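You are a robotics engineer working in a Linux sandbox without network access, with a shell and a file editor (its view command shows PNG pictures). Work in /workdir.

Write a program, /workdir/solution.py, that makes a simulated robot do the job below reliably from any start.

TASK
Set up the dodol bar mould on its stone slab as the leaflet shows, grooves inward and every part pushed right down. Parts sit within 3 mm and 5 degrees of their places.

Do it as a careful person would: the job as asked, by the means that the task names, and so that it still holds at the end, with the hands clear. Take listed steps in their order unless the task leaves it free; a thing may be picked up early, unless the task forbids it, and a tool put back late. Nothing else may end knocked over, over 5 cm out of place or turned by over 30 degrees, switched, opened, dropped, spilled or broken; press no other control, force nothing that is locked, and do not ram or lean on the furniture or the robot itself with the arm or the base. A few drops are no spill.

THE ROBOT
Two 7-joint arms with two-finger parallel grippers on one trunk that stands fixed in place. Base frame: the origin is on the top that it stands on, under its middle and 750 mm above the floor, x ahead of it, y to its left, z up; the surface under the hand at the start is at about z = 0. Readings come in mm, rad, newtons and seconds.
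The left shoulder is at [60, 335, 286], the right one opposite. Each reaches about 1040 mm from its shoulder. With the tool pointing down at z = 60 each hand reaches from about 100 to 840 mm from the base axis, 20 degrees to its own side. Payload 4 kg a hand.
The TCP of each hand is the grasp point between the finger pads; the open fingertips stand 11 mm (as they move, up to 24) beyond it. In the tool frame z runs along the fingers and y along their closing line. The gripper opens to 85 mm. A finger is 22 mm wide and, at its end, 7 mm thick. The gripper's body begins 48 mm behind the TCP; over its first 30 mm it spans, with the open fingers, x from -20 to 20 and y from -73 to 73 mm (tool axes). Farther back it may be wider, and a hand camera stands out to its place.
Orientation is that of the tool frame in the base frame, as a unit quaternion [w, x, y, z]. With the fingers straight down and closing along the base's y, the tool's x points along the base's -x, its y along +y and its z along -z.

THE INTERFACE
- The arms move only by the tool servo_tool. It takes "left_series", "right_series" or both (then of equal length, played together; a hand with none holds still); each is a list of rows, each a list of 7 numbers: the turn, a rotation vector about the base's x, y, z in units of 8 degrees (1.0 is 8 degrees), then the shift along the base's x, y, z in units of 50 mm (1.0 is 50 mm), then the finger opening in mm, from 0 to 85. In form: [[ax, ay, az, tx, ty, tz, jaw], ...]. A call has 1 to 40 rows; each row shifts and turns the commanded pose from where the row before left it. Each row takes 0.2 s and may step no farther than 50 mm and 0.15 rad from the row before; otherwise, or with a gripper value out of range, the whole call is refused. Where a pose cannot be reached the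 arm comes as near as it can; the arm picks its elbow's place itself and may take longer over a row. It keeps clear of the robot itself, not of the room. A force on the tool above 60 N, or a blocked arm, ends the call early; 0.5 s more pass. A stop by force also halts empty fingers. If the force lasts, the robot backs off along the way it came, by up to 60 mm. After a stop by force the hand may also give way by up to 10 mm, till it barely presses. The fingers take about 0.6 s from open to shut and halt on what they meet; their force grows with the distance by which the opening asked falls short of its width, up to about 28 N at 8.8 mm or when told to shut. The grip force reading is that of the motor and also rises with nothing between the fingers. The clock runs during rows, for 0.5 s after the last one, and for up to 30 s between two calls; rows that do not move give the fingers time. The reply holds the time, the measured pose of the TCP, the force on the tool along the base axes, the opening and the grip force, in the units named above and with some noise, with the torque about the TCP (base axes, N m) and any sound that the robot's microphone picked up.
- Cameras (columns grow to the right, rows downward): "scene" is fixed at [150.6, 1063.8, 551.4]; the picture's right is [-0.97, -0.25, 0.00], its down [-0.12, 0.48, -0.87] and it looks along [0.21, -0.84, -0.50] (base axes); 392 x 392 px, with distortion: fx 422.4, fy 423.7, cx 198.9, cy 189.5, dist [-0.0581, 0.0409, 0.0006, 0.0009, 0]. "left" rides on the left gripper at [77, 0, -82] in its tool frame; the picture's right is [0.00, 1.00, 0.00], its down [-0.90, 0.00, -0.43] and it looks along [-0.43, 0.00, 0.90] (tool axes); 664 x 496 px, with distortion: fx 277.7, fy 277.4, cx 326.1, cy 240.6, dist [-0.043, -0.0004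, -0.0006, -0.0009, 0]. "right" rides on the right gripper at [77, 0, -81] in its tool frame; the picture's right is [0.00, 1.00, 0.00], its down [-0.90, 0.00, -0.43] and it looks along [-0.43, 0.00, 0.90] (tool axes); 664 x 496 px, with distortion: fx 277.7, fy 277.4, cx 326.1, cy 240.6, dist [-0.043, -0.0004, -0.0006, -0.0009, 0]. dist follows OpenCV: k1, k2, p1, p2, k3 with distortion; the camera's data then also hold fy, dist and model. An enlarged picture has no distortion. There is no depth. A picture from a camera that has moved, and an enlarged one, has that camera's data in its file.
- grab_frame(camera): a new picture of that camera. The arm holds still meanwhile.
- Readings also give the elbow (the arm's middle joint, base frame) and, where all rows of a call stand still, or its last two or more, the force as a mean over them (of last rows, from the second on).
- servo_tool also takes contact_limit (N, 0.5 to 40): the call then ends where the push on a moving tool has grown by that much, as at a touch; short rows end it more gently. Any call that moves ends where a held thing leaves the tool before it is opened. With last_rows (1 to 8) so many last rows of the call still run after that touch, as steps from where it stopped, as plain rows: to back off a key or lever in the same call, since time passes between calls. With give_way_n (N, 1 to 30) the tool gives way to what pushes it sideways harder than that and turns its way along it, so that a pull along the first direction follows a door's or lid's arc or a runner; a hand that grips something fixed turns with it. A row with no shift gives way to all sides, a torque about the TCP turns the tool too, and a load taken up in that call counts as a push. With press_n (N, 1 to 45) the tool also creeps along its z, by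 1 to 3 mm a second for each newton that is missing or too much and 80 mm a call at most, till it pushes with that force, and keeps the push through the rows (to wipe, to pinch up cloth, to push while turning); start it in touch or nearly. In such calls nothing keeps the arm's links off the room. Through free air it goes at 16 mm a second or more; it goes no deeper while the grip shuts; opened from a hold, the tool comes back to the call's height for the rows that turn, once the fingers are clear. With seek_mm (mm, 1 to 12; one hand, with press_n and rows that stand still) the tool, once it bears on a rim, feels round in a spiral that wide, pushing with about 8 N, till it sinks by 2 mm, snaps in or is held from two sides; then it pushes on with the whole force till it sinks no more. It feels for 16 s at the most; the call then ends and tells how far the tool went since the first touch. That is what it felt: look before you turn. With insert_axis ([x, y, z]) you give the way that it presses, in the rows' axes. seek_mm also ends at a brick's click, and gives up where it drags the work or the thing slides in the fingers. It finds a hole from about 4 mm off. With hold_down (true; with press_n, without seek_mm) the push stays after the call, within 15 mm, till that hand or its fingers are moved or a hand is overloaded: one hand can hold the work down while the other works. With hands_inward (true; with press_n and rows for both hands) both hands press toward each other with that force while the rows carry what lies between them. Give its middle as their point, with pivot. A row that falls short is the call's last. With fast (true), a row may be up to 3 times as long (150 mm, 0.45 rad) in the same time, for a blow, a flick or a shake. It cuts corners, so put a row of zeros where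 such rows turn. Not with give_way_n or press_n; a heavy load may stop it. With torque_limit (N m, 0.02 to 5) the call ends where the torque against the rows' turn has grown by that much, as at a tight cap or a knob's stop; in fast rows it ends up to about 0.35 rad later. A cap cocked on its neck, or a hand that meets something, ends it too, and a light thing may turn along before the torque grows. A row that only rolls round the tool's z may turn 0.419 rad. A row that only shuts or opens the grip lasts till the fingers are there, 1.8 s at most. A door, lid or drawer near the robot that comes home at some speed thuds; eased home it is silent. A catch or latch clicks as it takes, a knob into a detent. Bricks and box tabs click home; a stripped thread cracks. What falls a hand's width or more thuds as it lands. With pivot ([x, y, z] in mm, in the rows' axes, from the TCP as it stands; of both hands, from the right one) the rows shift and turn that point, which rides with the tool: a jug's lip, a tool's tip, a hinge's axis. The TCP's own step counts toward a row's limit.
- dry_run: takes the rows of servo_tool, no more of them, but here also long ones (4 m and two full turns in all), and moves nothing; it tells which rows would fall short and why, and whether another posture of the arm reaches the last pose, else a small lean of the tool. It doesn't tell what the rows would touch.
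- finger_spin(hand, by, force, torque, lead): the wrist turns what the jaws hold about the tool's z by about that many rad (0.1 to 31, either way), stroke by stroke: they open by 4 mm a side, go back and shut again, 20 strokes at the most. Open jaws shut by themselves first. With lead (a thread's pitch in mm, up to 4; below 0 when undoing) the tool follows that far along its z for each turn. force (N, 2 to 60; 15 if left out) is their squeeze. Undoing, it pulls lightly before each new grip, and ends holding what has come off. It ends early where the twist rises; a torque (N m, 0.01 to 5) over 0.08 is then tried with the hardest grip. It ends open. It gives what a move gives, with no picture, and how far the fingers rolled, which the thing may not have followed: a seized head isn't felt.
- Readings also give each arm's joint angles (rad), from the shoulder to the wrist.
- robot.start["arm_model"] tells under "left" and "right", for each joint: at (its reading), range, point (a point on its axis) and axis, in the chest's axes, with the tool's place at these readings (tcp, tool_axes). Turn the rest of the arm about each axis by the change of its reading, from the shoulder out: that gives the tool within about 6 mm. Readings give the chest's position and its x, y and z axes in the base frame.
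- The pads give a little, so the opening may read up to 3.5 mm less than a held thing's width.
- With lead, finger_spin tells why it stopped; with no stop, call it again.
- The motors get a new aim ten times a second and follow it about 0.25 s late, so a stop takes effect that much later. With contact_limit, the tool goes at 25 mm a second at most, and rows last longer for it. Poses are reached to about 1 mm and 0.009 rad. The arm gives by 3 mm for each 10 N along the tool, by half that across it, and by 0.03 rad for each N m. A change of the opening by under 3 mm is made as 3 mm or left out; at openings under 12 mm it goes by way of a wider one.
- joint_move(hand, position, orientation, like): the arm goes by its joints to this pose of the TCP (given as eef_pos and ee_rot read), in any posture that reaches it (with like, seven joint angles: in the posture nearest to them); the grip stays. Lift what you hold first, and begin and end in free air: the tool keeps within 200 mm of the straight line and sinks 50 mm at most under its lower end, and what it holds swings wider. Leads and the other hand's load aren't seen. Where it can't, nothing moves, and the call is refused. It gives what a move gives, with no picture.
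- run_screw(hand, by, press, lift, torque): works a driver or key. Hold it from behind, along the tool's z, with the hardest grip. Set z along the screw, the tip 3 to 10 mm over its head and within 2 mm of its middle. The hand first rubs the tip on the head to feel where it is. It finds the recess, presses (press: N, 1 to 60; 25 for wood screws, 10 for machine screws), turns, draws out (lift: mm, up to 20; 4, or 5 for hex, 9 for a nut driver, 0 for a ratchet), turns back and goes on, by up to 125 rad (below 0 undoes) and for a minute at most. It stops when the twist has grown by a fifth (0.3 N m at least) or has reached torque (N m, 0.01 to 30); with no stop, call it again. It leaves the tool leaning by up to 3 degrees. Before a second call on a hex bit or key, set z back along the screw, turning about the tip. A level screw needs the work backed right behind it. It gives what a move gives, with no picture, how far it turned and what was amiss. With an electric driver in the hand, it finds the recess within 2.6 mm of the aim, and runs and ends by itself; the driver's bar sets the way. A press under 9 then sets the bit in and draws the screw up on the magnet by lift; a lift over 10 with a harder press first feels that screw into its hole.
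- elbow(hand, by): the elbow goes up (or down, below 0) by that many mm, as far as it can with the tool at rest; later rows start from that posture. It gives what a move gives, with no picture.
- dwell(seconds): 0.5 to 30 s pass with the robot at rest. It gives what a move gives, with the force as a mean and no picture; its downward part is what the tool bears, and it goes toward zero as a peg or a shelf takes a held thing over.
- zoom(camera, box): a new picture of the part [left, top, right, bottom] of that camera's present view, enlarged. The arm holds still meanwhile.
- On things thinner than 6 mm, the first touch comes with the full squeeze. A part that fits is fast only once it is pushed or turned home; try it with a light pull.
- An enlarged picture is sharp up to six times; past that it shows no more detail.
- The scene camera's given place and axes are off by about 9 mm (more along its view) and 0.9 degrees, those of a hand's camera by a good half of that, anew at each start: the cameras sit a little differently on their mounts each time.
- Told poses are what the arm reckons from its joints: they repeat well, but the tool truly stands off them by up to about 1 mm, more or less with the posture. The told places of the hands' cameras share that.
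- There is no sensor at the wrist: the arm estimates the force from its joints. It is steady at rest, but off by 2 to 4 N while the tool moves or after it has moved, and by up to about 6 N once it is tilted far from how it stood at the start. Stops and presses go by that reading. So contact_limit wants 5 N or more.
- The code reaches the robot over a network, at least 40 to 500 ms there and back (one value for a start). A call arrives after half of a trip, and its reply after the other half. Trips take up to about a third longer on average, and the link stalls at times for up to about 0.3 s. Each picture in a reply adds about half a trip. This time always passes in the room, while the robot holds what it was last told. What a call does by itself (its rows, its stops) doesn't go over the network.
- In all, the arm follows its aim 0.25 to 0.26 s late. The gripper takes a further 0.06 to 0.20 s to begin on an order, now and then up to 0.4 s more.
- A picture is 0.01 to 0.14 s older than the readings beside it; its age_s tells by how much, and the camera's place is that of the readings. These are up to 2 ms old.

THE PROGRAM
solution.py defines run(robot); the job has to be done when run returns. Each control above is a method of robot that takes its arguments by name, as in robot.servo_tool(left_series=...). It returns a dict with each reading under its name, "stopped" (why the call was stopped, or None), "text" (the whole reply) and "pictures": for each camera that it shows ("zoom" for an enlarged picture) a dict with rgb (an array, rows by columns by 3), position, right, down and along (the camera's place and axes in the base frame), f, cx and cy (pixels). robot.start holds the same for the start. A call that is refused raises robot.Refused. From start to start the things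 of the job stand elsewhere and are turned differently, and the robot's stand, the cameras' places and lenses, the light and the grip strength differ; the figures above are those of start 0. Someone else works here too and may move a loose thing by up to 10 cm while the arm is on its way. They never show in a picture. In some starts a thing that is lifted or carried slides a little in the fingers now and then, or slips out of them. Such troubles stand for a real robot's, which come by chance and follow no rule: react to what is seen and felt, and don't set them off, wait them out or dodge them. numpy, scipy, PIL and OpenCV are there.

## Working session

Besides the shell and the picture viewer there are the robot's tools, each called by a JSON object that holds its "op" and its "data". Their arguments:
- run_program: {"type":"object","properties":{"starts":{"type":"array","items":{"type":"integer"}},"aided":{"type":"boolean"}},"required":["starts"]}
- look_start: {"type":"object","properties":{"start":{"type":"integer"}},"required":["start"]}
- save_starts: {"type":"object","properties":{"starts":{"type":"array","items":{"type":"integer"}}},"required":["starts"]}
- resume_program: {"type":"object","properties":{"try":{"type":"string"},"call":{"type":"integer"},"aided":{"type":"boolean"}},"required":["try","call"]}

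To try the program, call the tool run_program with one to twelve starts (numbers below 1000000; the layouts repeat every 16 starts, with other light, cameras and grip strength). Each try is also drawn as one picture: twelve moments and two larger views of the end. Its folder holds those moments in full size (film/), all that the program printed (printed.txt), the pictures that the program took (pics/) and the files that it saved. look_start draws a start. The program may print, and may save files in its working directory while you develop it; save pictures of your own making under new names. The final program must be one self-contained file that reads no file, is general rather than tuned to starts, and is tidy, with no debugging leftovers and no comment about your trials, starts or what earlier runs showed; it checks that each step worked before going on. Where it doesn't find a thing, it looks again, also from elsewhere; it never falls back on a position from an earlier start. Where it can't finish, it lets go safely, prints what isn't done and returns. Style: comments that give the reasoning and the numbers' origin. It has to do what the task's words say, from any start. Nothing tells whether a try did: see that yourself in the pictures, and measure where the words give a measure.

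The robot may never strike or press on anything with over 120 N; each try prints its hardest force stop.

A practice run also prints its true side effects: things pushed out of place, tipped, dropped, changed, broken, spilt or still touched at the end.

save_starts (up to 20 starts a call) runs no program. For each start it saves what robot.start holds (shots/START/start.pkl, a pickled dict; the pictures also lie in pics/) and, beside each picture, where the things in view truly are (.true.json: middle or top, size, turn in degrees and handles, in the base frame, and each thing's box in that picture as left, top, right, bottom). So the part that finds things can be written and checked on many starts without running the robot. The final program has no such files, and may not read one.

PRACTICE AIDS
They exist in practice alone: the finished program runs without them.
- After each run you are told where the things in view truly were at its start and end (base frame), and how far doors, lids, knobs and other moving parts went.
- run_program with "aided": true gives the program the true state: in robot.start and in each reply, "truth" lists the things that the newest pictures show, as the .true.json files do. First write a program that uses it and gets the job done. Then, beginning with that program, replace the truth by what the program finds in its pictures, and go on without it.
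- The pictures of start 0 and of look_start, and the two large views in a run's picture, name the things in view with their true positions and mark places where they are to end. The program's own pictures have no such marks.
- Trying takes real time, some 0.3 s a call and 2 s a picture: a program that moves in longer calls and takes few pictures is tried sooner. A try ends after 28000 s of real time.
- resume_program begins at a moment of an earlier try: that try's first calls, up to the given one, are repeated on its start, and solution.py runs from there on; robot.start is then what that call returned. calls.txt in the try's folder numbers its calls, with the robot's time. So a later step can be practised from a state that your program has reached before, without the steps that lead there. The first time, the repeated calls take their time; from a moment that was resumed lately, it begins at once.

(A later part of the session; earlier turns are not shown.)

```bash
cd /workdir; cat src/70_bench.py
```

```text
# ---------------------------------------------------------------------------
# The bench: where everything is, how to get about, and how to look again.
# ---------------------------------------------------------------------------
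def looking_down(x, y, z, yaw, lean=0):
    """A tool pose; at yaw 180 the camera is on the far side, and lean swings the fingers away from it."""
    return shift(x, y, z) @ turn(Z, yaw) @ turn(Y, -lean) @ DOWN


def spots_in(low, high, count):
    return DICE.uniform(low, high, (count, 3))


class Bench:
    SLAB_DOUBT = (1.5, 1.5, 0.02, 0.005, 0.005, 0.5)  # once it is measured, the slab can only slide on the table

    def __init__(self, robot):
        self.robot, self.arms = robot, []
        self.arms += [Arm(robot, name, self.arms) for name in ("left", "right")]
        self.things, self.walls, self.slab, self.surveyed = [], Boxes(), None, False
        self.span = (-330, 330)  # the stretch of y that is known to be table

    def other(self, arm):
        return self.arms[arm is self.arms[0]]

    def loose(self, kind=None):
        return [t for t in self.things if t.kind in PARTS and t.parent is None and kind in (None, t.kind)]

    def placed(self, kind=None):
        return [t for t in self.things if self.slab and t.parent is self.slab and kind in (None, t.kind)]

    def but(self, *things):
        return [t for t in self.things if t not in things]

    def free_slots(self, kind):
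        return [slot for slot in SLOTS[kind] if not any(part.slot is slot for part in self.placed(kind))]

    def admit(self, part):
        """Count a part as placed if it sits in a free slot: the task's 3 mm and 5 degrees, less a margin."""
        for slot, symmetry in itertools.product(self.free_slots(part.kind), SYMMETRIES[part.kind]):
            distance, angle = apart(self.slab.local @ slot, part.world() @ symmetry)
            if distance < 2.5 and angle < 4:
                part.hang_on(self.slab)
                part.local, part.slot = part.local @ symmetry, slot
                return True
        return False

    # Getting about ---------------------------------------------------------
    def obstacles(self, *ignored):
        """All that stands still, except the arms' own columns."""
        held = [arm.held for arm in self.arms]
        return TABLE + STAND + self.walls + Boxes.join(t.solid() for t in self.but(*held, *ignored))

    def columns(self):
        return Boxes.join(arm.column for arm in self.arms)

    def posture(self, arm, T, obstacles):
        """The best posture for T whose links keep clear of the obstacles, or None."""
        obstacles += self.other(arm).column
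        return next((q for q in arm.postures(T) if arm.links(q).gap(obstacles, 15) > 12), None)

    @staticmethod
    def between(arm, a, b):
        """Postures on the way from a to b, as joint_move takes it, about 25 mm apart."""
        steps = int(apart(*(arm.chain.forward(q)[0] for q in (a, b)))[0] / 25 + np.abs(a - b).max() / 0.15) + 2
        return np.linspace(a, b, steps + 1)[1:-1]

    def clear_way(self, arm, stops, obstacles):
        """Whether the arm gets from each posture to the next with 25 mm to spare, or with what the two leave."""
        load, solid = arm.load(), obstacles + self.columns()
        for a, b in zip(stops, stops[1:]):
            ends = [arm.chain.forward(q)[0] for q in (a, b)]
            need = min(25, *(0.7 * load.moved(T).gap(solid, 40) for T in ends))
            line = np.linspace(ends[0][:3, 3], ends[1][:3, 3], 20)
            for q in self.between(arm, a, b):
                T = arm.chain.forward(q)[0]
                # joint_move takes no way that dips by 50 mm or strays 200 mm from the straight line.
                if (T[2, 3] < line[:, 2].min() - 40 or length(line - T[:3, 3]).min() > 180
                        or load.moved(T).gap(solid, 25) < need or arm.links(q).gap(obstacles, 8) < 8):
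                    return False
        return True

    def route(self, arm, goal, obstacles):
        """Stops (pose, posture) on the way to goal: direct if that is clear, else higher or in shorter legs."""
        here, last = arm.tool(), self.posture(arm, goal, obstacles)
        load, solid = arm.load(), obstacles + self.columns()
        if last is None or load.moved(goal).gap(solid) < 3:
            return None
        middle = arm.chain.forward((arm.q + last) / 2)[0]
        middle[:3, 3] = (here[:3, 3] + goal[:3, 3]) / 2
        inward = middle.copy()
        inward[0, 3] = 340  # midway between the robot and the leaflet
        detours = [[], [middle], [raised(middle, 80)], [raised(inward, 80)], [raised(inward, 200)]]
        out, into = (T @ shift(z=-90) for T in (here, goal))  # straight back along the fingers
        detours += [[out], [into], [out, into]]
        for height in (80, 180):
            detours += [[raised(T, height) for T in via] for via in ([here], [goal], [here, goal], [here, inward, goal])]
        for place, yaw in zip(spots_in((-120, -200, 50), (150, 200, 300), 30), itertools.cycle((0, 180, 90, -90))):
            detours += [[shift(*place) @ inward], [looking_down(*(inward[:3, 3] + place), yaw)]]
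        for via in detours:
            postures = [self.posture(arm, T, obstacles) for T in via] + [last]
            if (all(q is not None for q in postures) and all(load.moved(T).gap(solid, 20) > 15 for T in via)
                    and self.clear_way(arm, [arm.q, *postures], obstacles)):
                return list(zip([*via, goal], postures))
        return None

    def way(self, arm, goal):
        """A route past the other arm as that stands now."""
        return self.route(arm, goal, self.obstacles() + self.other(arm).body().grown(8))

    def follow(self, arm, stops):
        for T, q in stops:
            arm.swing(T, q)

    def travel(self, arm, goal):
        """Move through free air; the other arm withdraws if it is in the way."""
        stops = self.way(arm, goal)
        if stops is None:
            wanted = self.route(arm, goal, self.obstacles() + self.other(arm).mast)
            if wanted:
                postures = [arm.q] + [q for _, q in wanted]
                swept = [q for a, b in zip(postures, postures[1:]) for q in (*self.between(arm, a, b)[::3], b)]
                self.withdraw(self.other(arm), Boxes.join(arm.body(q) for q in swept))
                stops = self.way(arm, goal)
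        if stops is None:
            raise Failed(f"the {arm.name} arm has no clear way to {goal[:3, 3].round()}")
        self.follow(arm, stops)

    def berths(self, arm, busy):
        """Poses on an arm's own side, above the leaflet's height and well away from the busy boxes."""
        beside = max(250, arm.side * (self.slab.local[1, 3] if self.slab else 0) + 330)
        for z, out, x in itertools.product((340, 450), (0, 130, 260), (380, 480, 280, 160)):
            T = looking_down(x, arm.side * (beside + out), z, 180)
            q = self.posture(arm, T, self.obstacles() + busy.grown(10))
            if q is not None and arm.load().moved(T).gap(busy + self.obstacles()) > 45:
                yield T

    def withdraw(self, arm, busy=Boxes(), may_wait=True):
        """Take an arm to a berth; if the other arm hems it in, that one goes first."""
        for T in itertools.islice(self.berths(arm, busy), 2 if may_wait else 8):
            stops = [] if max(apart(arm.tool(), T)) < 5 else self.way(arm, T)
            if stops is not None:
                return self.follow(arm, stops)
        if not may_wait:
            raise Failed(f"the {arm.name} arm can't withdraw")
        self.withdraw(self.other(arm), may_wait=False)
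        return self.withdraw(arm, busy, may_wait=False)

    # Looking ---------------------------------------------------------------
    def photo(self, arm, focus=None):
        """A picture from a hand's camera, enlarged on the focus points if there are any."""
        robot = STAND + self.columns()
        for each in self.arms:
            body = finger_boxes(each.opening) + PALM if each is arm else hand_boxes(each.opening, 0)
            robot += body.grown(2).moved(each.tool())
        robot += self.other(arm).links(self.other(arm).q)
        box = None if focus is None else self.frame(arm, focus)
        if box:
            picture = self.robot.zoom(camera=arm.name, box=box)["pictures"]["zoom"]
        else:
            picture = self.robot.grab_frame(camera=arm.name)["pictures"][arm.name]
        arm.read_picture(picture)
        view = View(picture, arm.hand, arm.mount, robot)
        view.table = None if box else table_tints(view, self.span)
        view.table = arm.table = arm.table if view.table is None else view.table
        view.arm = arm
        SHOTS.append(None); view.number = len(SHOTS)  # dev
        return view

    @staticmethod
    def frame(arm, points):
        """The part of a camera's picture that holds the points, or None if that is most of it."""
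        picture = arm.picture
        p = carry(inverse(arm.tool() @ arm.mount.local), points)
        pixels = p[:, :2] / np.maximum(p[:, 2:], 20) * picture["f"] + [picture["cx"], picture["cy"]]
        size = np.array(picture["rgb"].shape[1::-1])
        low, high = np.clip(pixels.min(0) - 10, 0, size), np.clip(pixels.max(0) + 10, 0, size)
        half = size / 2 * max(((high - low) / size).max(), 1 / 5)  # sharp up to six times
        if half[0] > 0.4 * size[0]:
            return None
        middle = np.clip((low + high) / 2, half, size - half)
        return np.r_[middle - half, middle + half].round().astype(int).tolist()

    @staticmethod
    def stations(views):
        """The doubts of the places that the pictures were taken from: the tool stands up to 1 mm off its told pose."""
        return {view.station: (0.5, 0.5, 0.5, 0.06, 0.06, 0.06) for view in views}

    def look_from(self, arm, poses):
        """A picture from each of the poses that the arm can get to."""
        views = []
        for T in poses:
            try:
                self.travel(arm, T)
            except Failed as failure:
                note("   no view:", failure)  # dev
                continue
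            views.append(self.photo(arm))
        return views

    def survey(self):
        """Find the slab, calibrate the cameras on it, and find the wall. Returns the pictures."""
        # The hand that is farther on the other's side goes first. 380 mm is well above the leaflet.
        arms = sorted(self.arms, key=lambda arm: arm.side * arm.tool()[1, 3])
        views = []
        for x, y, lean in ((400, 200, 0), (300, 330, 0), (450, 150, 10)):
            for arm in arms:
                views += self.look_from(arm, [looking_down(x, arm.side * y, 380, 180, lean)])
            self.slab = self.rough_slab(views)
            if self.slab:
                break
        else:
            raise Failed("the slab is nowhere to be seen")
        self.things = [self.slab]
        self.span = self.slab.local[1, 3] + np.array([-500, 500])
        views += self.look_all_over()
        self.calibrate(views)
        self.find_wall(views)
        self.surveyed = True
        return views

    def take_stock(self):
        """Find everything anew, since anything may have been moved or have fallen."""
        views = self.look_all_over() if self.surveyed else self.survey()
        self.check_built(views)
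        # A part is likely where it was, or in or just above a place, where it is too hidden to show by its colour.
        likely = self.loose() + [Thing(kind, self.slab.local @ slot) for kind in reversed(SLOTS)
                                 for slot in self.free_slots(kind)]
        self.find_furniture(views)
        self.confirm(likely, views)
        self.find_parts(views)
        for arm in self.arms:
            if self.missing():
                views = views + self.look_into_corners(arm)
                self.find_parts(views)
        fit(views, self.things, {**{t: (2, 2, 2, 2, 2, 2) for t in self.loose()}, self.slab: self.SLAB_DOUBT,
                                 **self.stations(views),
                                 **{arm.mount: (1, 1, 1, 0.2, 0.2, 0.2) for arm in self.arms}}, (1.5, 1))
        dump("stock", views, self.things)  # dev
        for part in self.loose():
            self.admit(part)

    def look_all_over(self):
        """Each hand takes five pictures of its side of the table and three of the slab."""
        for arm in self.arms:
            self.withdraw(arm)
        return [view for arm in self.arms for view in self.look_beside(arm) + self.look_at_slab(arm)]

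    def look_at_slab(self, arm):
        """Three pictures from around the slab; the arm then withdraws."""
        above = [looking_down(*self.slab.local[:3, 3], yaw, lean) @ shift(-45, 0, -210)
                 for yaw, lean in ((180 - arm.side * 100, 0), (180, 15), (180 + arm.side * 100, 15))]
        views = self.look_from(arm, above)
        self.withdraw(arm)
        return views

    def missing(self):
        return [kind for kind, count in PARTS.items() if sum(t.kind == kind for t in self.things) < count]

    def check_built(self, views):
        """Find the slab again, and forget the placed parts that the pictures don't show in their places."""
        slab = self.slab
        if best_fit(views, slab, {slab: self.SLAB_DOUBT}, (4, 2, 1), self.but(slab), enough=0.7) < 0.55:
            moved = find("slab", views, [], spots_in((150, -600, SLAB_TOP), (600, 600, SLAB_TOP), 3000))
            if moved is None:
                raise Failed("the slab is nowhere to be seen")
            slab.local = min((moved.local @ turn(Z, a) for a in (0, 180)), key=lambda T: apart(T, slab.local)[1])
        fit(views, [slab, *self.placed()], {slab: self.SLAB_DOUBT, **self.stations(views)}, (2, 1.5, 1), self.things)
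        for part in self.placed():
            part.local, seeing = part.slot, nearest_views(views, part.world()[:3, 3], 6)
            share = best_fit(seeing, part, {part: (0.7, 0.7, 1, 1, 0.5, 0.5)}, (2, 1), self.but(part), tries=3, enough=0.75)
            note("placed", part.kind, share, six(inverse(part.slot) @ part.local))  # dev
            part.hang_on(None)
            if share < 0.55 or not self.admit(part):
                self.things.remove(part)

    def look_into_corners(self, arm):
        """Pictures of the table's back, far end and front on the arm's side, which the first ones hardly show."""
        y = self.slab.local[1, 3]
        views = self.look_from(arm, [looking_down(x, y + arm.side * aside, 330, yaw, lean) for x, aside, yaw, lean in (
            (330, 100, 180, 25), (400, 100, 0, 10), (430, 300, 0, 15), (400, 430, arm.side * 90, 20),
            (330, 430, 180 - arm.side * 30, 25), (330, 250, 180, 25))])
        self.withdraw(arm)
        return views

    def look_beside(self, arm):
        """Five pictures of the arm's side of the slab, where the parts boards lie."""
        y = self.slab.local[1, 3] + arm.side * 310
        return self.look_from(arm, [looking_down(x, y + aside, 330, yaw, lean) for x, aside, yaw, lean in (
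            (480, -30, 90, 8), (290, -30, 90, 8), (330, 0, 180, 15), (290, 30, -90, 8), (480, 30, -90, 8))])

    @staticmethod
    def rough_slab(views):
        """The slab by its colour alone, since the cameras aren't calibrated yet."""
        views = [v for v in views if v.table is not None]
        search = Search("slab", views, [])
        seeds = search.seeds(spots_in((150, -600, SLAB_TOP), (600, 600, SLAB_TOP), 3000)) if views else []
        if len(seeds) < 20:
            return None
        T = search.best(seeds)
        return Thing("slab", T) if search.score(T[None])[0] > 0.3 * 260 * 170 else None

    def calibrate(self, views):
        """The cameras sit up to 15 mm and 0.7 degrees off their told places. The slab's edges show by how much."""
        for arm in self.arms:
            own = [v for v in views if v.arm is arm]
            free = {self.slab: (6, 6, 0.5, 0.1, 0.1, 2), arm.mount: (4, 4, 8, 0.5, 0.5, 0.5)}
            share = best_fit(own, self.slab, free, (8, 5, 3, 1.5), tries=20, enough=0.95)
            note("calibrated", arm.name, share, (arm.mount.local - arm.told_mount)[:3, 3], show(self.slab.local))  # dev
            if share < 0.6:
                raise Failed(f"the {arm.name} camera's pictures of the slab don't agree")
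        fit(views, [self.slab], {self.slab: (2, 2, 0.5, 0.1, 0.1, 1),
                                 **{arm.mount: (3, 3, 3, 0.3, 0.3, 0.3) for arm in self.arms}}, (2, 1))

    def all_spots(self):
        """Where parts may be: all over the table within reach, up to the top of the finished mould."""
        y = self.slab.local[1, 3]
        spots = spots_in((0, y - 650, 0), (700, y + 650, 90), 150000)
        return spots[~self.walls.grown(20).hold(spots)]

    def find_wall(self, views):
        """The wall on the right, where the table's colour gives way to its grey."""
        y = self.slab.local[1, 3]
        for view in views:
            view.colours = view.colours or colour_maps(view)
        for edge in np.arange(y - 250, y - 900, -10):
            line = np.c_[np.arange(100, 600, 20), np.full(25, edge), np.zeros(25)]
            votes = np.concatenate([v.sample(v.colours["wall"].astype(np.float32), pixels[None])[0][v.inside(pixels)]
                                    for v in views for pixels in [v.project(line)[0]]])
            if len(votes) > 10 and votes.mean() > 0:  # its dark foot begins about 30 mm sooner
                self.walls += Boxes.spanning((-400, 1000, edge - 300, edge + 30, 0, 1500))
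                break

    def find_furniture(self, views):
        """The leaflet and the two parts boards. The leaflet is in the arms' way, so it is never forgotten."""
        leaflets = [t for t in self.things if t.kind == "leaflet"]
        self.things, spots = [self.slab, *self.placed()], self.all_spots()[:10000]
        leaflet = find("leaflet", views, self.things, spots[spots[:, 0] > 420])
        if leaflet and not leaflets:  # the back wall stands behind its prop
            self.walls += Boxes.spanning((leaflet.local[0, 3] + 200, 1200, -1200, 1200, 0, 1500))
        self.things += [leaflet] if leaflet else leaflets
        for _ in range(2):
            tray = find("tray", views, self.things, spots[spots[:, 0] < 520])
            if tray:
                stands = [Thing(kind, turn(Z, angle), tray) for kind in ("rests", "fins") for angle in (0, 180)]
                self.things += [tray, max(stands, key=lambda s: support(views, s, self.things, 0.6)[0])]
        note("furniture", [(t.kind, show(t.world())) for t in self.things if t.kind not in PARTS], self.walls.centres + self.walls.halves * [-1, 1, 0])  # dev

    def confirm(self, guesses, views):
        """Add the parts that the pictures show at or near the guesses."""
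        for guess in guesses:
            seeing = nearest_views(views, guess.local[:3, 3], 8)
            share, part = settle(guess, seeing, self.things, (2, 1, 4, 2, 2, 1), rounds=2)
            if share > 0.5: note("likely", guess.kind, share, show(part.local))  # dev
            if share > 0.78 and guess.kind in self.missing():
                self.things.append(part)

    def find_parts(self, views):
        """Add the parts that are missing, as far as the pictures show them."""
        spots = self.all_spots()
        for kind, count in PARTS.items():
            while sum(t.kind == kind for t in self.things) < count:
                part = find(kind, views, self.things, spots)
                if part is None:
                    break
                self.things.append(part)
                note("found", kind, show(part.local), support(nearest_views(views, part.local[:3, 3], 8), part, self.things))  # dev
```

```bash
cd /workdir; cat src/80_plan.py
```

```text
# ---------------------------------------------------------------------------
# Planning: how to hold a part, how to pass it on, and where to watch it from.
# ---------------------------------------------------------------------------
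# tool: the tool's pose in the part's frame. placing: whether the part can go into the mould held like this.
Grasp = collections.namedtuple("Grasp", "tool width cost placing")
Pick = collections.namedtuple("Pick", "cost arm part grasp opening")
Setting = collections.namedtuple("Setting", "cost slot symmetry opening")
Handover = collections.namedtuple("Handover", "giver_pose grasp")
Push = collections.namedtuple("Push", "arm opening tool way")


def grasp_family(frame, width, offsets, tips, placing):
    """Grasps that come down the frame's z and close along its y, with the fingertips at one of the heights."""
    for x, (depth, tip), pitch, yaw in itertools.product(offsets, enumerate(tips), (0, 15, -15, 30, -30, 45, -45), (0, 180)):
        lowest = tip + 11 * abs(np.sin(np.radians(pitch)))  # the corner of a finger that is 22 mm wide
        tool = frame @ shift(x, 0, lowest) @ turn(Y, pitch) @ turn(Z, yaw) @ DOWN @ shift(z=-fingertip(width))
        # Off its middle a part's weight twists it in the fingers, and a leaning hand pushes it askew.
        yield Grasp(tool, width, abs(x) / 20 + abs(pitch) / 10 + 1.5 * depth, placing)


def flat_grasps(part):
    """Grasps across the height of a rail or board that lies on its side: square to it, or upright where it leans."""
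    up, half = part.world()[2, :3], part.shape.half
    lean = np.degrees(np.arctan2(-up[1], up[2]))
    square = 90 * np.sign(lean)
    if part.kind == "clip" or abs(lean - square) > 40:
        return []
    grasps = []
    for angle in (square, lean) if abs(lean - square) > 3 else (square,):
        corners = Boxes(np.zeros(3), half).corners()[0] @ turn(X, angle)[:3, :3]
        tips = corners[:, 2].min() + half[1] * np.array([0.4, 1.0])
        grasps += grasp_family(turn(X, angle), round(np.ptp(corners[:, 1])), half[0] * np.linspace(-0.9, 0.9, 9), tips, False)
    return grasps


GRASPS = {
    "rail": [*grasp_family(np.eye(4), 20, range(-100, 101, 20), (-6, 4), True)],
    "end board": [*grasp_family(np.eye(4), 12, range(-36, 37, 12), (-4, 6), True)],
    "divider": [*grasp_family(np.eye(4), 4, range(-36, 37, 12), (0, 10), True)],
    # A clip goes in by its grip. Fallen over, it is lifted by the strip, between the grip and a peg.
    "clip": [*grasp_family(np.eye(4), 12, (0, 8, -8), (3,), True),
             *(g for a in (90, -90) for g in grasp_family(shift(z=-3) @ turn(X, a), 4, (37, -37), (-5.5, 0), False)),
             *grasp_family(turn(X, 180), 15.6, (37, -37), (-6,), False)],
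}


def openings(width):
    """A roomy and a tight opening for a width. Under 12 mm the fingers would swing wider on their way."""
    return width + 16, max(width + 6, 13)


def levelled(T):
    """An upright part's pose without a slight roll, which the pictures tell poorly and the fingers undo anyway."""
    roll = (np.degrees(np.arctan2(T[2, 1], T[2, 2])) + 90) % 180 - 90
    return T @ turn(X, -roll) if abs(roll) < 12 and abs(T[2, 0]) < 0.7 else T


def all_grasps(kind):
    return [grasp._replace(tool=symmetry @ grasp.tool) for symmetry in SYMMETRIES[kind] for grasp in GRASPS[kind]]


def steep(T):
    """Whether a tool points down, give or take 50 degrees."""
    return T[2, 2] < -0.64


def by_cost(candidates, judge):
    """The plans that judge makes of the candidates, cheapest first. Each begins with a cost; judge only adds to it."""
    plans = []
    for candidate in sorted(candidates, key=lambda c: c[0]):
        while plans and plans[0].cost <= candidate[0]:
            yield plans.pop(0)
        plan = judge(*candidate)
        if plan:
            plans = sorted([*plans, plan], key=lambda p: p.cost)
    yield from plans


class Planner(Bench):
    STAND_OFF = 100.0  # from here a hand's camera sees all of the part that it is about to take
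    HOVER = 35.0       # a carried part arrives this far above its entry
    mishaps = 0        # since the last part was gained

    def seat(self, slot):
        """A slot's pose as the rails truly stand, for they have half a millimetre of play on their pins."""
        rails = sorted(self.placed("rail"), key=lambda rail: rail.slot[1, 3])
        if len(rails) == 2:
            a, b = (carry(rail.local @ inverse(rail.slot), [slot[0, 3], rail.slot[1, 3], RAIL_HEIGHT]) for rail in rails)
            slot = shift(*(a + b)[:2] / 2, slot[2, 3]) @ turn(Z, heading(b - a))
        return self.slab.local @ slot

    def reaches(self, arm, poses, obstacles):
        """Whether the arm can take its hand through the poses without turning the wrist round on the way."""
        postures = [self.posture(arm, T, obstacles) for T in poses]
        return all(q is not None for q in postures) and np.ptp(postures, axis=0).max() < 1

    @staticmethod
    def room(T, opening, obstacles, back=0):
        """The least clearance, up to 10 mm, of the hand at T and on its way there from so far back."""
        return min(hand_boxes(opening).moved(T @ shift(z=-b)).gap(obstacles, 10) for b in {0, back / 4, back / 2, back})

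    def setting(self, arm, part, in_hand):
        """The best way for an arm to put in a part that it holds like this, or None."""
        kind, other = part.kind, self.other(arm)
        obstacles = self.obstacles(part) + other.mast
        in_the_way = Boxes.join(t.solid() for t in self.loose() if t is not part)
        width = 2 * np.abs(in_hand[1, :3]) @ (SHAPES[kind].half if kind != "clip" else [0, 6, 17])

        def judge(cost, slot, symmetry, T):
            hover = raised(T, ENTRY[kind] + self.HOVER)
            if (part.shape.solid.moved(self.seat(slot)).gap(in_the_way) < 1
                    or not self.reaches(arm, [T, hover, T @ shift(z=-70)], obstacles)):
                return None
            for extra, opening in enumerate(openings(round(width))):
                if min(self.room(T, opening, obstacles, 70), self.room(hover, opening, obstacles)) > 2.5:
                    return Setting(cost + extra, slot, symmetry, opening)
            return None

        candidates = []
        for slot, symmetry in itertools.product(self.free_slots(kind), SYMMETRIES[kind]):
            T = self.seat(slot) @ inverse(in_hand @ symmetry)
            if steep(T) and abs(T[2, 1]) < 0.2:
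                # The far slot first, so that the hand need not reach over what it has built.
                candidates.append((-0.005 * length(T[:3, 3] - arm.chain.shoulder) + 0.3 * T[0, 0], slot, symmetry, T))
        return next(by_cost(candidates, judge), None)

    def picks(self, parts, placing):
        """The ways to take one of the parts, best first; with placing, only by grasps that suit the mould."""
        around = {(arm, part): self.obstacles(part) + self.other(arm).mast for arm in self.arms for part in parts}

        def judge(cost, arm, part, grasp, T):
            obstacles = around[arm, part]
            if not self.reaches(arm, [T, T @ shift(z=-self.STAND_OFF), raised(T, 110)], obstacles):
                return None
            obstacles += arm.column
            if min(self.room(raised(T, height), grasp.width, obstacles) for height in (0, 50, 100)) < 0.3:
                return None
            obstacles += part.shape.solid.moved(levelled(part.world()))
            gap, opening = max((min(self.room(T, opening, obstacles, self.STAND_OFF), 5), opening)
                               for opening in openings(grasp.width))
            return Pick(cost + 1.2 * (5 - gap), arm, part, grasp, opening) if gap > 0.5 else None

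        candidates = []
        for part in parts:
            P = levelled(part.world())
            on_slab = P[2, 3] > SLAB_TOP and self.slab.solid().gap(part.solid()) < 45  # it is in the others' way
            for arm, grasp in itertools.product(self.arms, all_grasps(part.kind) + flat_grasps(part)):
                T = P @ grasp.tool
                if steep(T) and (grasp.placing or not placing):
                    across = max(0, arm.side * (self.slab.local[1, 3] - P[1, 3]))  # on the other arm's side
                    cost = grasp.cost + 3 * (1 + T[2, 2]) + min(across / 50, 5) + 0.2 * T[0, 0] - 20 * on_slab
                    cost += max(0, self.mishaps - 1) * DICE.random()  # what fails again and again is tried otherwise
                    candidates.append((cost, arm, part, grasp, T))
        return by_cost(candidates, judge)

    def needed(self, arm, T):
        """The room that an arm takes up while it goes in to T along its fingers and lifts from there."""
        poses = [T, T @ shift(z=-self.STAND_OFF), raised(T, 110)]
        postures = [self.posture(arm, T, self.obstacles() + self.other(arm).mast) for T in poses]
        return Boxes.join(arm.body(q) for q in postures if q is not None)

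    def plan_fetch(self, kind):
        """The pick for the next part: one that leads straight to the mould if there is any, else by a handover."""
        for direct in (True, False):
            for plan in itertools.islice(self.picks(self.loose(kind), direct), 150 if direct else 25):
                arm, part, grasp = plan.arm, plan.part, plan.grasp
                goes_on = (self.setting(arm, part, inverse(grasp.tool)) if direct
                           else self.handover(arm, part, grasp.tool, grasp.width))
                busy = self.needed(arm, levelled(part.world()) @ grasp.tool)
                if goes_on and next(self.berths(self.other(arm), busy), None) is not None:
                    return plan
        return None

    def push_ways(self, part, obstacles):
        """The shifts that a part is free to make, those first that leave a hand the most room to grasp it."""
        P = part.world()
        grasps = [g for g in all_grasps(part.kind) + flat_grasps(part) if (P @ g.tool)[2, 2] < -0.95]
        home = unit(np.array([350, self.slab.local[1, 3], P[2, 3]]) - P[:3, 3])  # away from the table's edges
        merits = []
        # Within 20 degrees of square to a face, a finger doesn't slip along it.
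        for face, slant, distance in itertools.product(range(0, 360, 90), (0, 20, -20), (8, 16, 30, 60, 100, 150)):
            way = distance * turn(Z, heading(P[:3, 0]) + face + slant)[:3, 0]
            path = [shift(*way * share + 2.5 * Z) for share in (0.25, 0.5, 0.75, 1)]
            jam = min(0, *(part.solid().moved(M).gap(obstacles, 1) for M in path))
            room = max((self.room(shift(*way) @ P @ g.tool, g.width + 16, obstacles) for g in grasps), default=0)
            aloof = part.solid().moved(shift(*way + 20 * Z)).gap(obstacles, 20)  # from what is taller than the stands
            gain = 7 - distance / 50 if room > 2 else room + distance / 100  # if none is enough, a long one changes most
            merit = gain + aloof / 5 + 3 * jam + home @ way / 100
            merits.append((merit + 0.4 * self.mishaps * DICE.random(), way))
        return [way for _, way in sorted(merits, key=lambda m: -m[0])]

    @staticmethod
    def beside(part, way, aside):
        """A random opening and pose of a hand with a fingertip 1 mm short of the part, to push it that way; or None."""
        # The shut fingers push steadily. One finger of the open, tilted hand gets into a narrower gap.
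        opening, roll = [(0, 0), (0, 20), (0, -20), (WIDE_OPEN, 15), (WIDE_OPEN, -15)][DICE.integers(5)]
        P, solid, way = part.world(), part.solid(), unit(way)
        T = turn(Z, heading(P[:3, 0]) + 90 * DICE.integers(4)) @ turn(Y, DICE.choice([0, 0, 25, -25])) @ turn(X, roll) @ DOWN
        corners = finger_boxes(opening).moved(T).corners().reshape(-1, 3)
        tip = corners[corners[:, 2] < corners[:, 2].min() + 12]
        heights = solid.corners()[..., 2]
        low = max(heights.min(), 0) + 0.8
        height = low + DICE.random() ** 2 * max(heights.max() - 3 - low, 0)
        T[:2, 3] = (P[:3, 3] + aside * cross(Z, way) - (length(part.shape.half) + 100) * way - tip.mean(0))[:2]
        T[2, 3] = height - tip[:, 2].min()
        for _ in range(12):
            gap = hand_boxes(opening).moved(T).gap(solid)
            if gap < 1.3:
                bites = finger_boxes(opening).moved(shift(*5 * way + 2 * Z) @ T).gap(solid) < 0
                return (opening, T) if bites else None
            T = shift(*(gap - 1) * way) @ T
        return None

    def plan_push(self, part):
        """How to push a part that no grasp fits into the open."""
        obstacles = self.obstacles(part) + self.columns()
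        arms = sorted(self.arms, key=lambda arm: -arm.side * (part.local[1, 3] - self.slab.local[1, 3]))
        for way, spread in itertools.product(self.push_ways(part, obstacles), np.linspace(0, part.shape.half[0], 200)):
            opening, T = self.beside(part, way, spread * DICE.uniform(-1, 1)) or (0, None)
            if T is None or any(self.room(shift(*way * share) @ T, opening, obstacles) < 0.4 for share in np.linspace(0, 1, 8)):
                continue
            ends = [T, shift(*way) @ T]
            ups = [raised(at, height) for at in ends for height in (15, 40, self.STAND_OFF)]
            if (all(self.room(at, opening, obstacles) > 0.4 for at in ups)
                    and all(self.room(at, opening, part.solid()) > 0.4 for at in ups[:3])):
                for arm in arms:
                    if self.reaches(arm, ends + ups, self.obstacles(part) + self.other(arm).mast):
                        return Push(arm, opening, T, way)
        raise Failed(f"no hand can get at the {part.kind}")

    def handover(self, giver, part, held_by, width):
        """Where the giver, whose tool has the pose held_by on the part, offers it and how the other hand takes it."""
        taker = self.other(giver)
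        giving = Boxes.join(hand_boxes(opening).moved(held_by @ shift(z=-back))
                            for opening, back in ((round(width), 0), (round(width) + 16, 0), (round(width) + 16, 35)))
        for grasp in sorted(all_grasps(part.kind), key=lambda g: g.cost):
            if (grasp.placing and grasp.tool[:3, 2] @ held_by[:3, 2] < 0.3
                    and self.room(grasp.tool, grasp.width + 20, giving, 80) > 6
                    and self.room(grasp.tool, grasp.width + 20, part.shape.solid) > 1
                    and self.setting(taker, part, inverse(grasp.tool))):
                T = self.meeting(giver, part, held_by, grasp.tool)
                if T is not None:
                    return Handover(T, grasp)
        return None

    def meeting(self, giver, part, held_by, taken_by):
        """The giver's pose for a handover: the hands lean toward each other, each from its own side."""
        taker, obstacles = self.other(giver), self.obstacles(part)
        across = unit(held_by[:3, 2] - taken_by[:3, 2]) * -giver.side
        down = held_by[:3, 2] + taken_by[:3, 2] + 0.01 * held_by[:3, 0]
        up = -unit(down - (down @ across) * across)
        upright = pose(axes=np.array([cross(across, up), across, up]))
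        middle = carry(upright, (held_by[:3, 3] + taken_by[:3, 3]) / 2)
        for yaw, x, y, z in itertools.product((0, 25, -25, 50, -50), (350, 420), (0, 100, -100), (190, 280)):
            P = shift(x, y, z) @ turn(Z, yaw) @ shift(*-middle) @ upright
            A, B = P @ held_by, P @ taken_by
            if all(self.reaches(arm, [T, T @ shift(z=-90)], obstacles) and self.room(T, WIDE_OPEN, obstacles, 90) >= 10
                   for arm, T in ((giver, A), (taker, B))) and part.shape.solid.moved(P).gap(obstacles) > 30:
                if giver.links(self.posture(giver, A, obstacles)).gap(taker.links(self.posture(taker, B, obstacles))) > 40:
                    return A
        return None

    def posts(self, watcher, P, half, hiding, busy):
        """Tool poses from which the watcher sees a part of this half size at P, most nearly from its side first."""
        obstacles, corners = self.obstacles() + busy, carry(P, Boxes(np.zeros(3), half).corners()[0])
        candidates = []
        for azimuth, elevation, distance, lift in itertools.product(range(0, 360, 15), (25, 35, 48), (280, 340, 410), (8, -8, 24)):
            out = (turn(Z, azimuth) @ turn(Y, -elevation))[:3, 0]
            cost = 3 * (out @ P[:3, 0]) ** 2 - 0.7 * watcher.side * out[1] + abs(elevation - 33) / 30 + distance / 200
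            # The camera looks 25 degrees off the fingers; lift raises the part clear of them in the picture.
            candidates.append((cost + 0.3 * (lift != 8), azimuth - 180, 90 - elevation - 25 + lift, P[:3, 3] + distance * out))
        for _, yaw, lean, eye in sorted(candidates, key=lambda c: c[0]):
            T = looking_down(0, 0, 0, yaw, lean)
            T[:3, 3] = eye - carry(T, watcher.mount.local[:3, 3])
            if (hand_boxes(WIDE_OPEN).moved(T).gap(obstacles + self.columns(), 30) > 22
                    and (hiding + finger_boxes(WIDE_OPEN).moved(T)).hides(corners, eye).sum() <= 2
                    and self.posture(watcher, T, obstacles) is not None):
                yield T

    def free_places(self, part):
        """Poses for a part on the bare table, lying on the face that is lowest now, the nearest first."""
        P = part.world()
        k = np.abs(P[2, :3]).argmax()
        tilt = cross(P[:3, k] * np.sign(P[2, k]), Z)
        P = pose(P[:3, 3], rodrigues(unit(tilt) * np.arcsin(length(tilt))) @ P[:3, :3])
        others = STAND + self.walls + self.columns() + Boxes.join(t.solid() for t in self.but(part) if t.kind != "tray")
        trays = Boxes.join(t.solid() for t in self.things if t.kind == "tray")
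        places = itertools.product(range(160, 500, 30), np.arange(*self.span, 30), (0, 90))
        for x, y, yaw in sorted(places, key=lambda p: length(p[:2] - P[:2, 3]) + p[2]):
            T = shift(x, y) @ turn(Z, yaw) @ pose(axes=P[:3, :3])
            T = raised(T, -part.shape.solid.moved(T).corners()[..., 2].min())
            feet = part.shape.solid.moved(T).corners().reshape(-1, 3) * [1, 1, 0] + TRAY_TOP / 2 * Z
            if trays.hold(feet).all():
                T = raised(T, TRAY_TOP)
            if part.shape.solid.moved(T).gap(others) > 25 and part.shape.solid.moved(T).gap(trays) > -2:
                yield T
```

```bash
cd /workdir; cat src/20_shapes.py src/60_arm.py
```

```text
# ---------------------------------------------------------------------------
# The things. Sizes are measured in enlarged pictures, places in the leaflet's
# view from above. In a part's frame x is its length, y its thickness, z up.
# ---------------------------------------------------------------------------
SLAB_TOP = 27.0        # above the table
PIN_X, PIN_Y = 105.0, 56.0
RAIL_Y = 55.0          # the holes sit 1 mm off the rail's middle, away from the grooves
PIN_LENGTH = 25.0
RAIL_HEIGHT = 42.0
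END_X = 82.0           # wide grooves, 13 mm for a board of 12
DIVIDER_X = 39.0       # narrow grooves, 5 mm for a divider of 4
PEG_LENGTH = 12.0
TRAY_TOP = 8.0         # the white boards that the parts come on


class Shape:
    """Solid boxes, and points along the edges that show in a picture."""

    SPACING = 1.5

    def __init__(self):
        self.solid, self.core, self.steel, self.rows, self.colour = Boxes(), Boxes(), Boxes(), [], None

    def edge(self, a, b, normals, widths, radius=0.0, side=0):
        """A straight edge between two faces; a and b lie on the axis of its rounding."""
        a, b = np.array(a, float), np.array(b, float)
        whole = length(b - a)
        margin = min(1.5, whole / 3)  # corners pull the edge search off
        count = max(1, round((whole - 2 * margin) / self.SPACING))
        for s in margin + (np.arange(count) + 0.5) * (whole - 2 * margin) / count:
            self.rows.append([*(a + (b - a) * s / whole), *unit(b - a), *normals[0], *normals[1], *widths, radius, side])

    def block(self, span, radius=0.0):
        """The solid of a box. Its core is a little smaller, so as not to hide its own edges."""
        self.solid += Boxes.spanning(span)
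        self.core += Boxes.spanning(span).grown(-0.3 - 0.3 * radius)

    def box(self, span, radius, bottom=True):
        self.block(span, radius)
        middle, half = self.solid.centres[-1], self.solid.halves[-1]
        for k, i, j in ((0, 1, 2), (1, 0, 2), (2, 0, 1)):
            for si, sj in itertools.product((-1, 1), repeat=2):
                if j == 2 and sj < 0 and not bottom:
                    continue
                ni, nj, along = si * np.eye(3)[i], sj * np.eye(3)[j], np.eye(3)[k] * (half[k] - radius)
                at = middle + (ni + nj) * (half - radius)
                self.edge(at - along, at + along, (ni, nj), (2 * half[j], 2 * half[i]), radius)
        return self

    def rim(self, centre, radius, face, width, inward):
        """The circle where a flat face meets the wall of a hole or a peg."""
        for angle in np.linspace(0, 2 * np.pi, round(2 * np.pi * radius / self.SPACING), endpoint=False):
            out = np.array([np.cos(angle), np.sin(angle), 0])
            self.rows.append([*(centre + radius * out), *cross(Z, out), *face, *(-out if inward else out),
                              width, width, 0, 0])

    def peg(self, x, y, foot, tip, radius):
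        """An upright pin with a 2 mm chamfer at its tip."""
        way = np.sign(tip - foot)
        self.solid += Boxes.spanning((x - radius, x + radius, y - radius, y + radius, foot, tip))
        self.core += Boxes(self.solid.centres[-1], self.solid.halves[-1] * [0.55, 0.55, 0.9])
        for side in (-1, 1):
            self.edge((x, y, foot), (x, y, tip - 2 * way), (0 * Z, 0 * Z), (0, 0), radius, side)

    def skin(self, colour, span, spacing):
        """Points on the faces of a box, each with its face's normal times the area that it stands for."""
        box, points, patches = Boxes.spanning(span), [], []
        middle, half = box.centres[0], box.halves[0]
        for (k, i, j), side in itertools.product(((0, 1, 2), (1, 0, 2), (2, 0, 1)), (-1, 1)):
            area = 4 * half[i] * half[j]
            count = int(np.ceil(np.sqrt(area) / spacing * 4))
            p = np.full((count, 3), side * half[k])
            p[:, i] = ((np.arange(count) + 0.5) / count * 2 - 1) * half[i]
            p[:, j] = (((np.arange(count) + 1) * 0.618034 % 1) * 2 - 1) * half[j]
            points += list(middle + p)
            patches += [side * area / max(count, 1) * np.eye(3)[k]] * count
        self.colour, self.spots, self.patches = colour, np.array(points), np.array(patches)
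        return self

    def finish(self):
        rows = np.array(self.rows)
        self.points, self.tangents = rows[:, 0:3], rows[:, 3:6]
        self.normals = rows[:, 6:12].reshape(-1, 2, 3)
        self.widths, self.radii, self.sides = rows[:, 12:14], rows[:, 14], rows[:, 15]
        self.ranks = np.arange(len(rows)) * 0.618034 % 1  # any cut of these ranks thins the points evenly
        self.half = np.abs(self.solid.corners()).max((0, 1))
        return self


def rail_shape():
    """240 x 20 x 42 mm, with grooves 5 mm deep on its +y side and a 9 mm hole through each end."""
    shape, h = Shape(), RAIL_HEIGHT / 2
    grooves = [(END_X, 6.5), (DIVIDER_X, 2.5), (0, 2.5), (-DIVIDER_X, 2.5), (-END_X, 6.5)]
    cuts = [120, *(x + s * w for x, w in grooves for s in (1, -1)), -120]
    # The solid leaves the holes free: the middle, the wall outside them, the two ends, and then the lands.
    shape.solid = Boxes.spanning((-100.5, 100.5, -10, 5, -h, h), (-120, 120, -10, -5.5, -h, h),
                                 (-120, -109.5, -10, 10, -h, h), (109.5, 120, -10, 10, -h, h))
    shape.core = Boxes.spanning((-120, 120, -10, 5, -h, h)).grown(-0.3)
    outline = [(-120, -10), (120, -10)]
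    for a, b in zip(cuts[::2], cuts[1::2]):
        shape.block((b, a, 3.5, 10, -h, h))
        outline += [(a, 5), (a, 10), (b, 10), (b, 5)]
    outline = np.array([(x, y, 0.0) for x, y in outline[:2] + outline[3:-1]])
    sides = np.roll(outline, -1, 0) - outline
    lengths, normals = length(sides), cross(unit(sides), Z)
    for i, (a, side) in enumerate(zip(outline, sides)):
        for up in (Z, -Z):
            shape.edge(a + h * up, a + side + h * up, (up, normals[i]), (15, RAIL_HEIGHT))
        if cross(sides[i - 1], side)[2] > 0:  # the inner corners of a groove lie in the dark
            shape.edge(a - h * Z, a + h * Z, (normals[i - 1], normals[i]), (lengths[i - 1], lengths[i]))
    for x, up in itertools.product((-PIN_X, PIN_X), (Z, -Z)):
        shape.rim(x * X + (RAIL_Y - PIN_Y) * Y + h * up, 4.5, up, 6, inward=True)
    return shape.skin("wood", (-120, 120, -10, 10, -h, h), 12).finish()


def board_shape(thickness, height, colour):
    span = (-49.5, 49.5, -thickness / 2, thickness / 2, -height / 2, height / 2)
    return Shape().box(span, 0.8).skin(colour, span, 10).finish()


def clip_shape():
    """A steel strip with two pegs below and a black grip on top; the origin is mid-height."""
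    strip, grip = (-66, 66, -7.8, 7.8, -5, -1), (-22, 22, -6, 6, -1, 17)
    shape = Shape().box(strip, 0.5).box(grip, 2.5, bottom=False).skin("black", grip, 6)
    for x in (-PIN_Y, PIN_Y):
        shape.peg(x, 0, -5, -5 - PEG_LENGTH, 4)
    shape.steel = Boxes.spanning((-67, 67, -9, 9, -18, 0))
    return shape.finish()


def slab_shape():
    """The origin is the middle of the top face."""
    shape = Shape().box((-130, 130, -85, 85, -SLAB_TOP, 0), 2, bottom=False)
    for x, y in itertools.product((-PIN_X, PIN_X), (-PIN_Y, PIN_Y)):
        shape.peg(x, y, 0, PIN_LENGTH, 4)
    return shape.skin("stone", (-130, 130, -85, 85, 0, 0), 8).finish()


def tray_shape():
    """A parts board; the origin is the middle of its top face."""
    shape = Shape().box((-155, 155, -135, 135, -TRAY_TOP, 0), 2, bottom=False)
    return shape.skin("white", (-155, 155, -135, 135, 0, 0), 10).finish()


def leaflet_shape():
    """The origin is the middle of its lower edge; its prop stands behind the face."""
    shape = Shape().box((-210, 210, 0, 2, 0, 300), 0).skin("other", (-210, 210, 0, 0, 0, 300), 10)
    shape.solid += Boxes.spanning((-210, 210, 0, 130, 0, 200))
    return shape.finish()


def stand_shape(spans):
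    """What stands on a parts board, in the board's frame."""
    shape = Shape()
    for span in spans:
        shape.box(span, 0.5, bottom=False)
    return shape.finish()


SHAPES = {
    "rail": rail_shape(),
    "end board": board_shape(12, 42, "wood"),
    "divider": board_shape(4, 52, "teal"),
    "clip": clip_shape(),
    "slab": slab_shape(),
    "tray": tray_shape(),
    "rests": stand_shape((x - 14, x + 14, -35, 35, 0, 14) for x in (55, 120)),
    "fins": stand_shape((x + s * gap, x + s * (gap + 4), -35, 35, 0, 11) for s in (-1, 1)
                        for x, gap in ((-110, 2.8), (-55, 2.8), (0, 2.8), (60.5, 6.8), (121, 6.8))),
    "leaflet": leaflet_shape(),
}
PARTS = {"rail": 2, "divider": 3, "end board": 2, "clip": 2}  # how many there are, the easiest to see first
# The places of the parts in the slab's frame, in the leaflet's order of work.
SLOTS = {
    "rail": [turn(Z, a) @ shift(0, -RAIL_Y, RAIL_HEIGHT / 2) for a in (0, 180)],
    "end board": [shift(x, 0, 21) @ turn(Z, 90) for x in (-END_X, END_X)],
    "divider": [shift(x, 0, 26) @ turn(Z, 90) for x in (-DIVIDER_X, 0, DIVIDER_X)],
    "clip": [shift(x, 0, RAIL_HEIGHT + 5) @ turn(Z, 90) for x in (-PIN_X, PIN_X)],
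}
# How far above its place a part meets the pins, grooves or holes that take it.
ENTRY = {"rail": PIN_LENGTH, "end board": RAIL_HEIGHT, "divider": RAIL_HEIGHT, "clip": PEG_LENGTH}
# How far off (mm) it may be there. All have 0.5 mm of play; pins have a 2 mm chamfer, boards 0.8 mm roundings.
LEEWAY = {"rail": 1.2, "end board": 0.8, "divider": 0.8, "clip": 1.2}
# The half turns that leave a part as it was.
SYMMETRIES = {kind: [np.eye(4)] + [turn(axis, 180) for axis in axes] for kind, axes in
              {"rail": [Y], "end board": [X, Y, Z], "divider": [X, Y, Z], "clip": [Z]}.items()}
TABLE = Boxes.spanning((-300, 1000, -1200, 1200, -300, 0))
DARK = {"leaflet": SHAPES["leaflet"].solid.grown(3), "fins": SHAPES["fins"].solid.grown(2),
        "slab": Boxes.spanning(*((s * 129, s * 132, -87, 87, -SLAB_TOP, 1) for s in (-1, 1)),
                               *((-132, 132, s * 84, s * 87, -SLAB_TOP, 1) for s in (-1, 1)))}
# Things that can only slide and turn on the table: their pose at x = y = 0 with no turn.
STANDING = {"slab": shift(z=SLAB_TOP), "tray": shift(z=TRAY_TOP), "leaflet": shift(z=5.5) @ turn(X, -30)}


def fingertip(opening):
    """How far the tips stand beyond the TCP. They swing on links of 57 mm: 11 mm open, 24 mm nearly shut."""
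    return 24 - 57.15 * (1 - np.sqrt(1 - (opening / 114.3 - 0.094) ** 2))


def finger_boxes(opening):
    """Fingers and their linkage in the tool frame."""
    tip, h = fingertip(opening), opening / 2
    swing = np.radians(40.6) - np.arcsin(opening / 114.3 - 0.094) - 0.12
    crank = np.array([30.6 + 31.7 * np.cos(swing), -83.5 + 31.7 * np.sin(swing)])
    knuckle, elbow = (h + 7.5, tip - 44.5), (h + 25.5, tip - 51)
    bars = [((h + 3.75, tip), (h + 3.75, tip - 38), 11, 3.75), ((h + 6, tip - 12), (h + 11, tip - 48), 11, 5),
            ((h + 2, tip - 42), (h + 31, tip - 52), 14, 7), ((13, -77.5), knuckle, 19.5, 6),
            (elbow, crank, 14, 7), ((30.6, -83.5), crank + [5, 0], 12, 8)]
    return Boxes.join(Boxes.bar((0, s * a[0], a[1]), (0, s * b[0], b[1]), wide, thick)
                      for a, b, wide, thick in bars for s in (-1, 1))


# Palm, gripper body, wrist, and the cameras that stand out from them (tool frame).
PALM = Boxes.spanning((-22, 22, -38, 38, -80, -62), (-34, 34, -42, 42, -145, -78))
WRIST = Boxes.spanning((-46, 46, -46, 46, -350, -145))
CAMERAS = Boxes.spanning((30, 100, -22, 22, -125, -68), (-68, -30, -22, 22, -115, -68), (30, 90, -48, 48, -205, -150))
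# The stand between the arms: a round foot, a plate, and a pole that leans back.
STAND = (Boxes.spanning((-50, 50, -50, 50, 0, 60), (-90, 88, -35, 35, 60, 100))
         + Boxes.bar((20, 0, 90), (-100, 0, 700), 28, 28))


@functools.lru_cache(64)
def hand_boxes(opening, margin=5):
    """The whole hand, with a margin round all but the fingers."""
    return finger_boxes(opening) + (PALM + WRIST + CAMERAS).grown(margin)


# ---------------------------------------------------------------------------
# One arm: its readings, its postures and its plain moves.
# ---------------------------------------------------------------------------
class Failed(Exception):
    """A step didn't work; the job goes on another way, or ends."""


DOWN = turn(Y, 180)  # fingers straight down, the camera on the side toward the robot
WIDE_OPEN = 85.0


def camera_pose(picture):
    axes = np.c_[picture["right"], picture["down"], picture["along"]]
    return pose(picture["position"], Rotation.from_matrix(axes).as_matrix())


class Arm:
    def __init__(self, robot, name, listeners):
        self.robot, self.name, self.listeners = robot, name, listeners
        self.side = 1 if name == "left" else -1
        start = robot.start
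        self.chain = Chain(start["arm_model"][name], pose(start["chest position"], np.array(start["chest axes"]).T))
        # The base is a round column of 46 mm radius; four crossed boxes come near enough to that.
        self.column = Boxes.join(Boxes.spanning((-47, 47, -20, 20, 0, self.chain.shoulder[2] + 50))
                                 .moved(shift(*self.chain.shoulder[:2]) @ turn(Z, a)) for a in (0, 45, 90, 135))
        # Withdrawn, the upper arm stands upright on that column.
        self.mast = self.column + Boxes(self.chain.shoulder + 220 * Z, (68, 68, 220))
        # told is where the arm says that the tool is; hand is that, as corrected by the last fit.
        self.told, self.hand, self.bias = np.eye(4), Node(np.eye(4)), np.zeros(3)
        self.held, self.width = None, 0
        self.read(start)
        self.aim, self.jaw = self.told, WIDE_OPEN
        self.picture = start["pictures"][name]
        self.told_mount = inverse(self.told) @ camera_pose(self.picture)
        self.told_mount[1, 3] = 0  # the camera is told to sit midway between the fingers
        self.mount, self.table = Node(self.told_mount), None

    def read(self, reply):
        w, *xyz = reply[f"{self.name}_ee_rot"]
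        self.reading = np.array(reply[f"{self.name}_eef_pos"])
        self.stands_at(pose(self.reading + self.bias, Rotation.from_quat([*xyz, w]).as_matrix()))
        self.q = np.array(reply[f"{self.name}_joint angles"])
        self.opening = reply[f"{self.name}_gripper_width"]
        self.t, self.cpu = reply["t"], time.process_time()  # dev
        self.force = np.array(reply[f"{self.name}_contact_force"])

    def read_picture(self, picture):
        """The camera's told place is finer than the readings, which are off by a steady bias of up to 1 mm."""
        told = camera_pose(picture) @ inverse(self.told_mount)
        change = told[:3, 3] - self.reading - self.bias
        self.bias, self.aim = self.bias + change, shift(*change) @ self.aim
        self.stands_at(told)

    def stands_at(self, told):
        """Each new place gets a node of its own, since earlier pictures hang on the earlier nodes."""
        distance, angle = apart(self.told, told)
        if distance > 0.25 or angle > 0.15:  # more than the readings' noise
            near = distance < 100 and angle < 10  # the arm's error changes only slowly with its posture
            self.hand = Node(self.hand.local @ inverse(self.told) @ told if near else told)
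            self.told = told
            if self.held:
                self.held.parent = self.hand

    def tool(self):
        return self.hand.local

    def call(self, control, **arguments):
        """Send one call; returns why it was stopped, if it was."""
        try:
            reply = getattr(self.robot, control)(**arguments)
        except self.robot.Refused as refusal:
            raise Failed(f"{control} was refused: {refusal}") from None
        for arm in self.listeners:
            arm.read(reply)
        self.text = reply["text"]  # dev
        if reply["stopped"]: note("   stopped:", self.name, control, reply["stopped"])  # dev
        return reply["stopped"]

    def postures(self, T):
        """The postures that reach T clear of the joints' stops, those with the elbow highest first."""
        for swivel in (0, 0.3, -0.3, 0.6, -0.6, 0.9, -0.9):
            for q in self.chain.postures(T, swivel):
                if self.chain.slack(q).min() > 0.04 and abs(q[4]) < 2:  # beyond 2 rad the wrist is turned over
                    yield q

    def links(self, q):
        shoulder, elbow, wrist = self.chain.forward(q)[1]
        return Boxes.bar(shoulder, elbow, 48, 55) + Boxes.bar(elbow, wrist, 46, 46)

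    def load(self):
        """The hand and what it holds, in the tool frame."""
        boxes = hand_boxes(round(self.opening))
        return boxes + self.held.shape.solid.moved(self.held.local) if self.held else boxes

    def body(self, q=None):
        """The arm with its load, as it stands or in the posture q."""
        if q is None:
            return self.links(self.q) + self.load().moved(self.tool())
        return self.links(q) + self.load().moved(self.chain.forward(q)[0])

    def bows(self, q):
        """Whether the way by the joints to the posture q bows out from the tool's straight way there."""
        A, M, B = (self.chain.forward(p)[0] for p in np.linspace(self.q, q, 3))
        distance, angle = apart(M, A @ from_vector(to_vector(inverse(A) @ B) / 2))
        return distance > 20 or angle > 2.5

    def swing(self, T, q, halvings=4):
        """Go by the joints to T, in the posture q.

        With a load the robot chooses ways of its own, so it gets legs too straight to leave it a choice.
        A leg that it refuses is halved as well.
        """
        if not (halvings and self.held and self.bows(q)):
            *xyz, w = Rotation.from_matrix(T[:3, :3]).as_quat().tolist()
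            expected = self.t + time.process_time() - self.cpu + 1.05 + 2.88 * np.abs(q - self.q).max(); q0 = self.q  # dev
            try:
                stopped = self.call("joint_move", hand=self.name, position=(T[:3, 3] - self.bias).tolist(),
                                    orientation=[w, *xyz], like=q.tolist())
            except Failed:
                note("   refused", self.name, self.q, q, show(self.tool()), show(T))  # dev
                if not halvings:
                    raise
            else:
                self.aim = self.told if stopped else T
                if np.abs(q - self.q).max() > 0.25: note("   posture differs", self.name, q - self.q)  # dev
                if self.t - expected > 1.5: note("   slow", self.name, bool(self.held), self.t - expected, q0, q)  # dev
                if stopped:
                    raise Failed(f"the {self.name} arm was stopped on its way: {stopped}")
                return
        midway = (self.q + q) / 2
        self.swing(self.chain.forward(midway)[0], midway, halvings - 1)
        self.swing(T, q, halvings - 1)

    def slide(self, *goals, pace=40.0, jaw=None, **options):
        """Go in straight lines through the goals, pace mm a row. Returns why it was stopped, if it was."""
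        self.jaw = self.jaw if jaw is None else float(jaw)
        rows, correction = [], self.told @ inverse(self.tool())
        for goal in goals:
            goal = correction @ goal
            step = goal[:3, 3] - self.aim[:3, 3]
            spin = Rotation.from_matrix(goal[:3, :3] @ self.aim[:3, :3].T).as_rotvec()
            count = int(np.ceil(max(length(step) / pace, length(spin) / 0.1, 0.1)))
            rows += [[*(spin / np.radians(8) / count).tolist(), *(step / 50 / count).tolist(), self.jaw]] * count
            self.aim = goal
        return self.servo(rows, **options)

    def servo(self, rows, **options):
        stopped = self.call("servo_tool", **{f"{self.name}_series": rows}, **options)
        if stopped or "press_n" in options:
            self.aim = self.told
        return stopped

    def stay(self, rows=1, **options):
        return self.servo([[0, 0, 0, 0, 0, 0, self.jaw]] * rows, **options)

    def grip(self, jaw):
        self.jaw = float(jaw)
        return self.stay()

    def open_wide(self):
        """Wide open, the fingers hide the least of the picture."""
        if self.jaw != WIDE_OPEN:
            self.grip(WIDE_OPEN)

    def grips(self):
        """Whether the shut fingers rest on something as wide as what they should hold."""
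        return abs(self.opening - self.width) < min(4, 0.7 * self.width)
```

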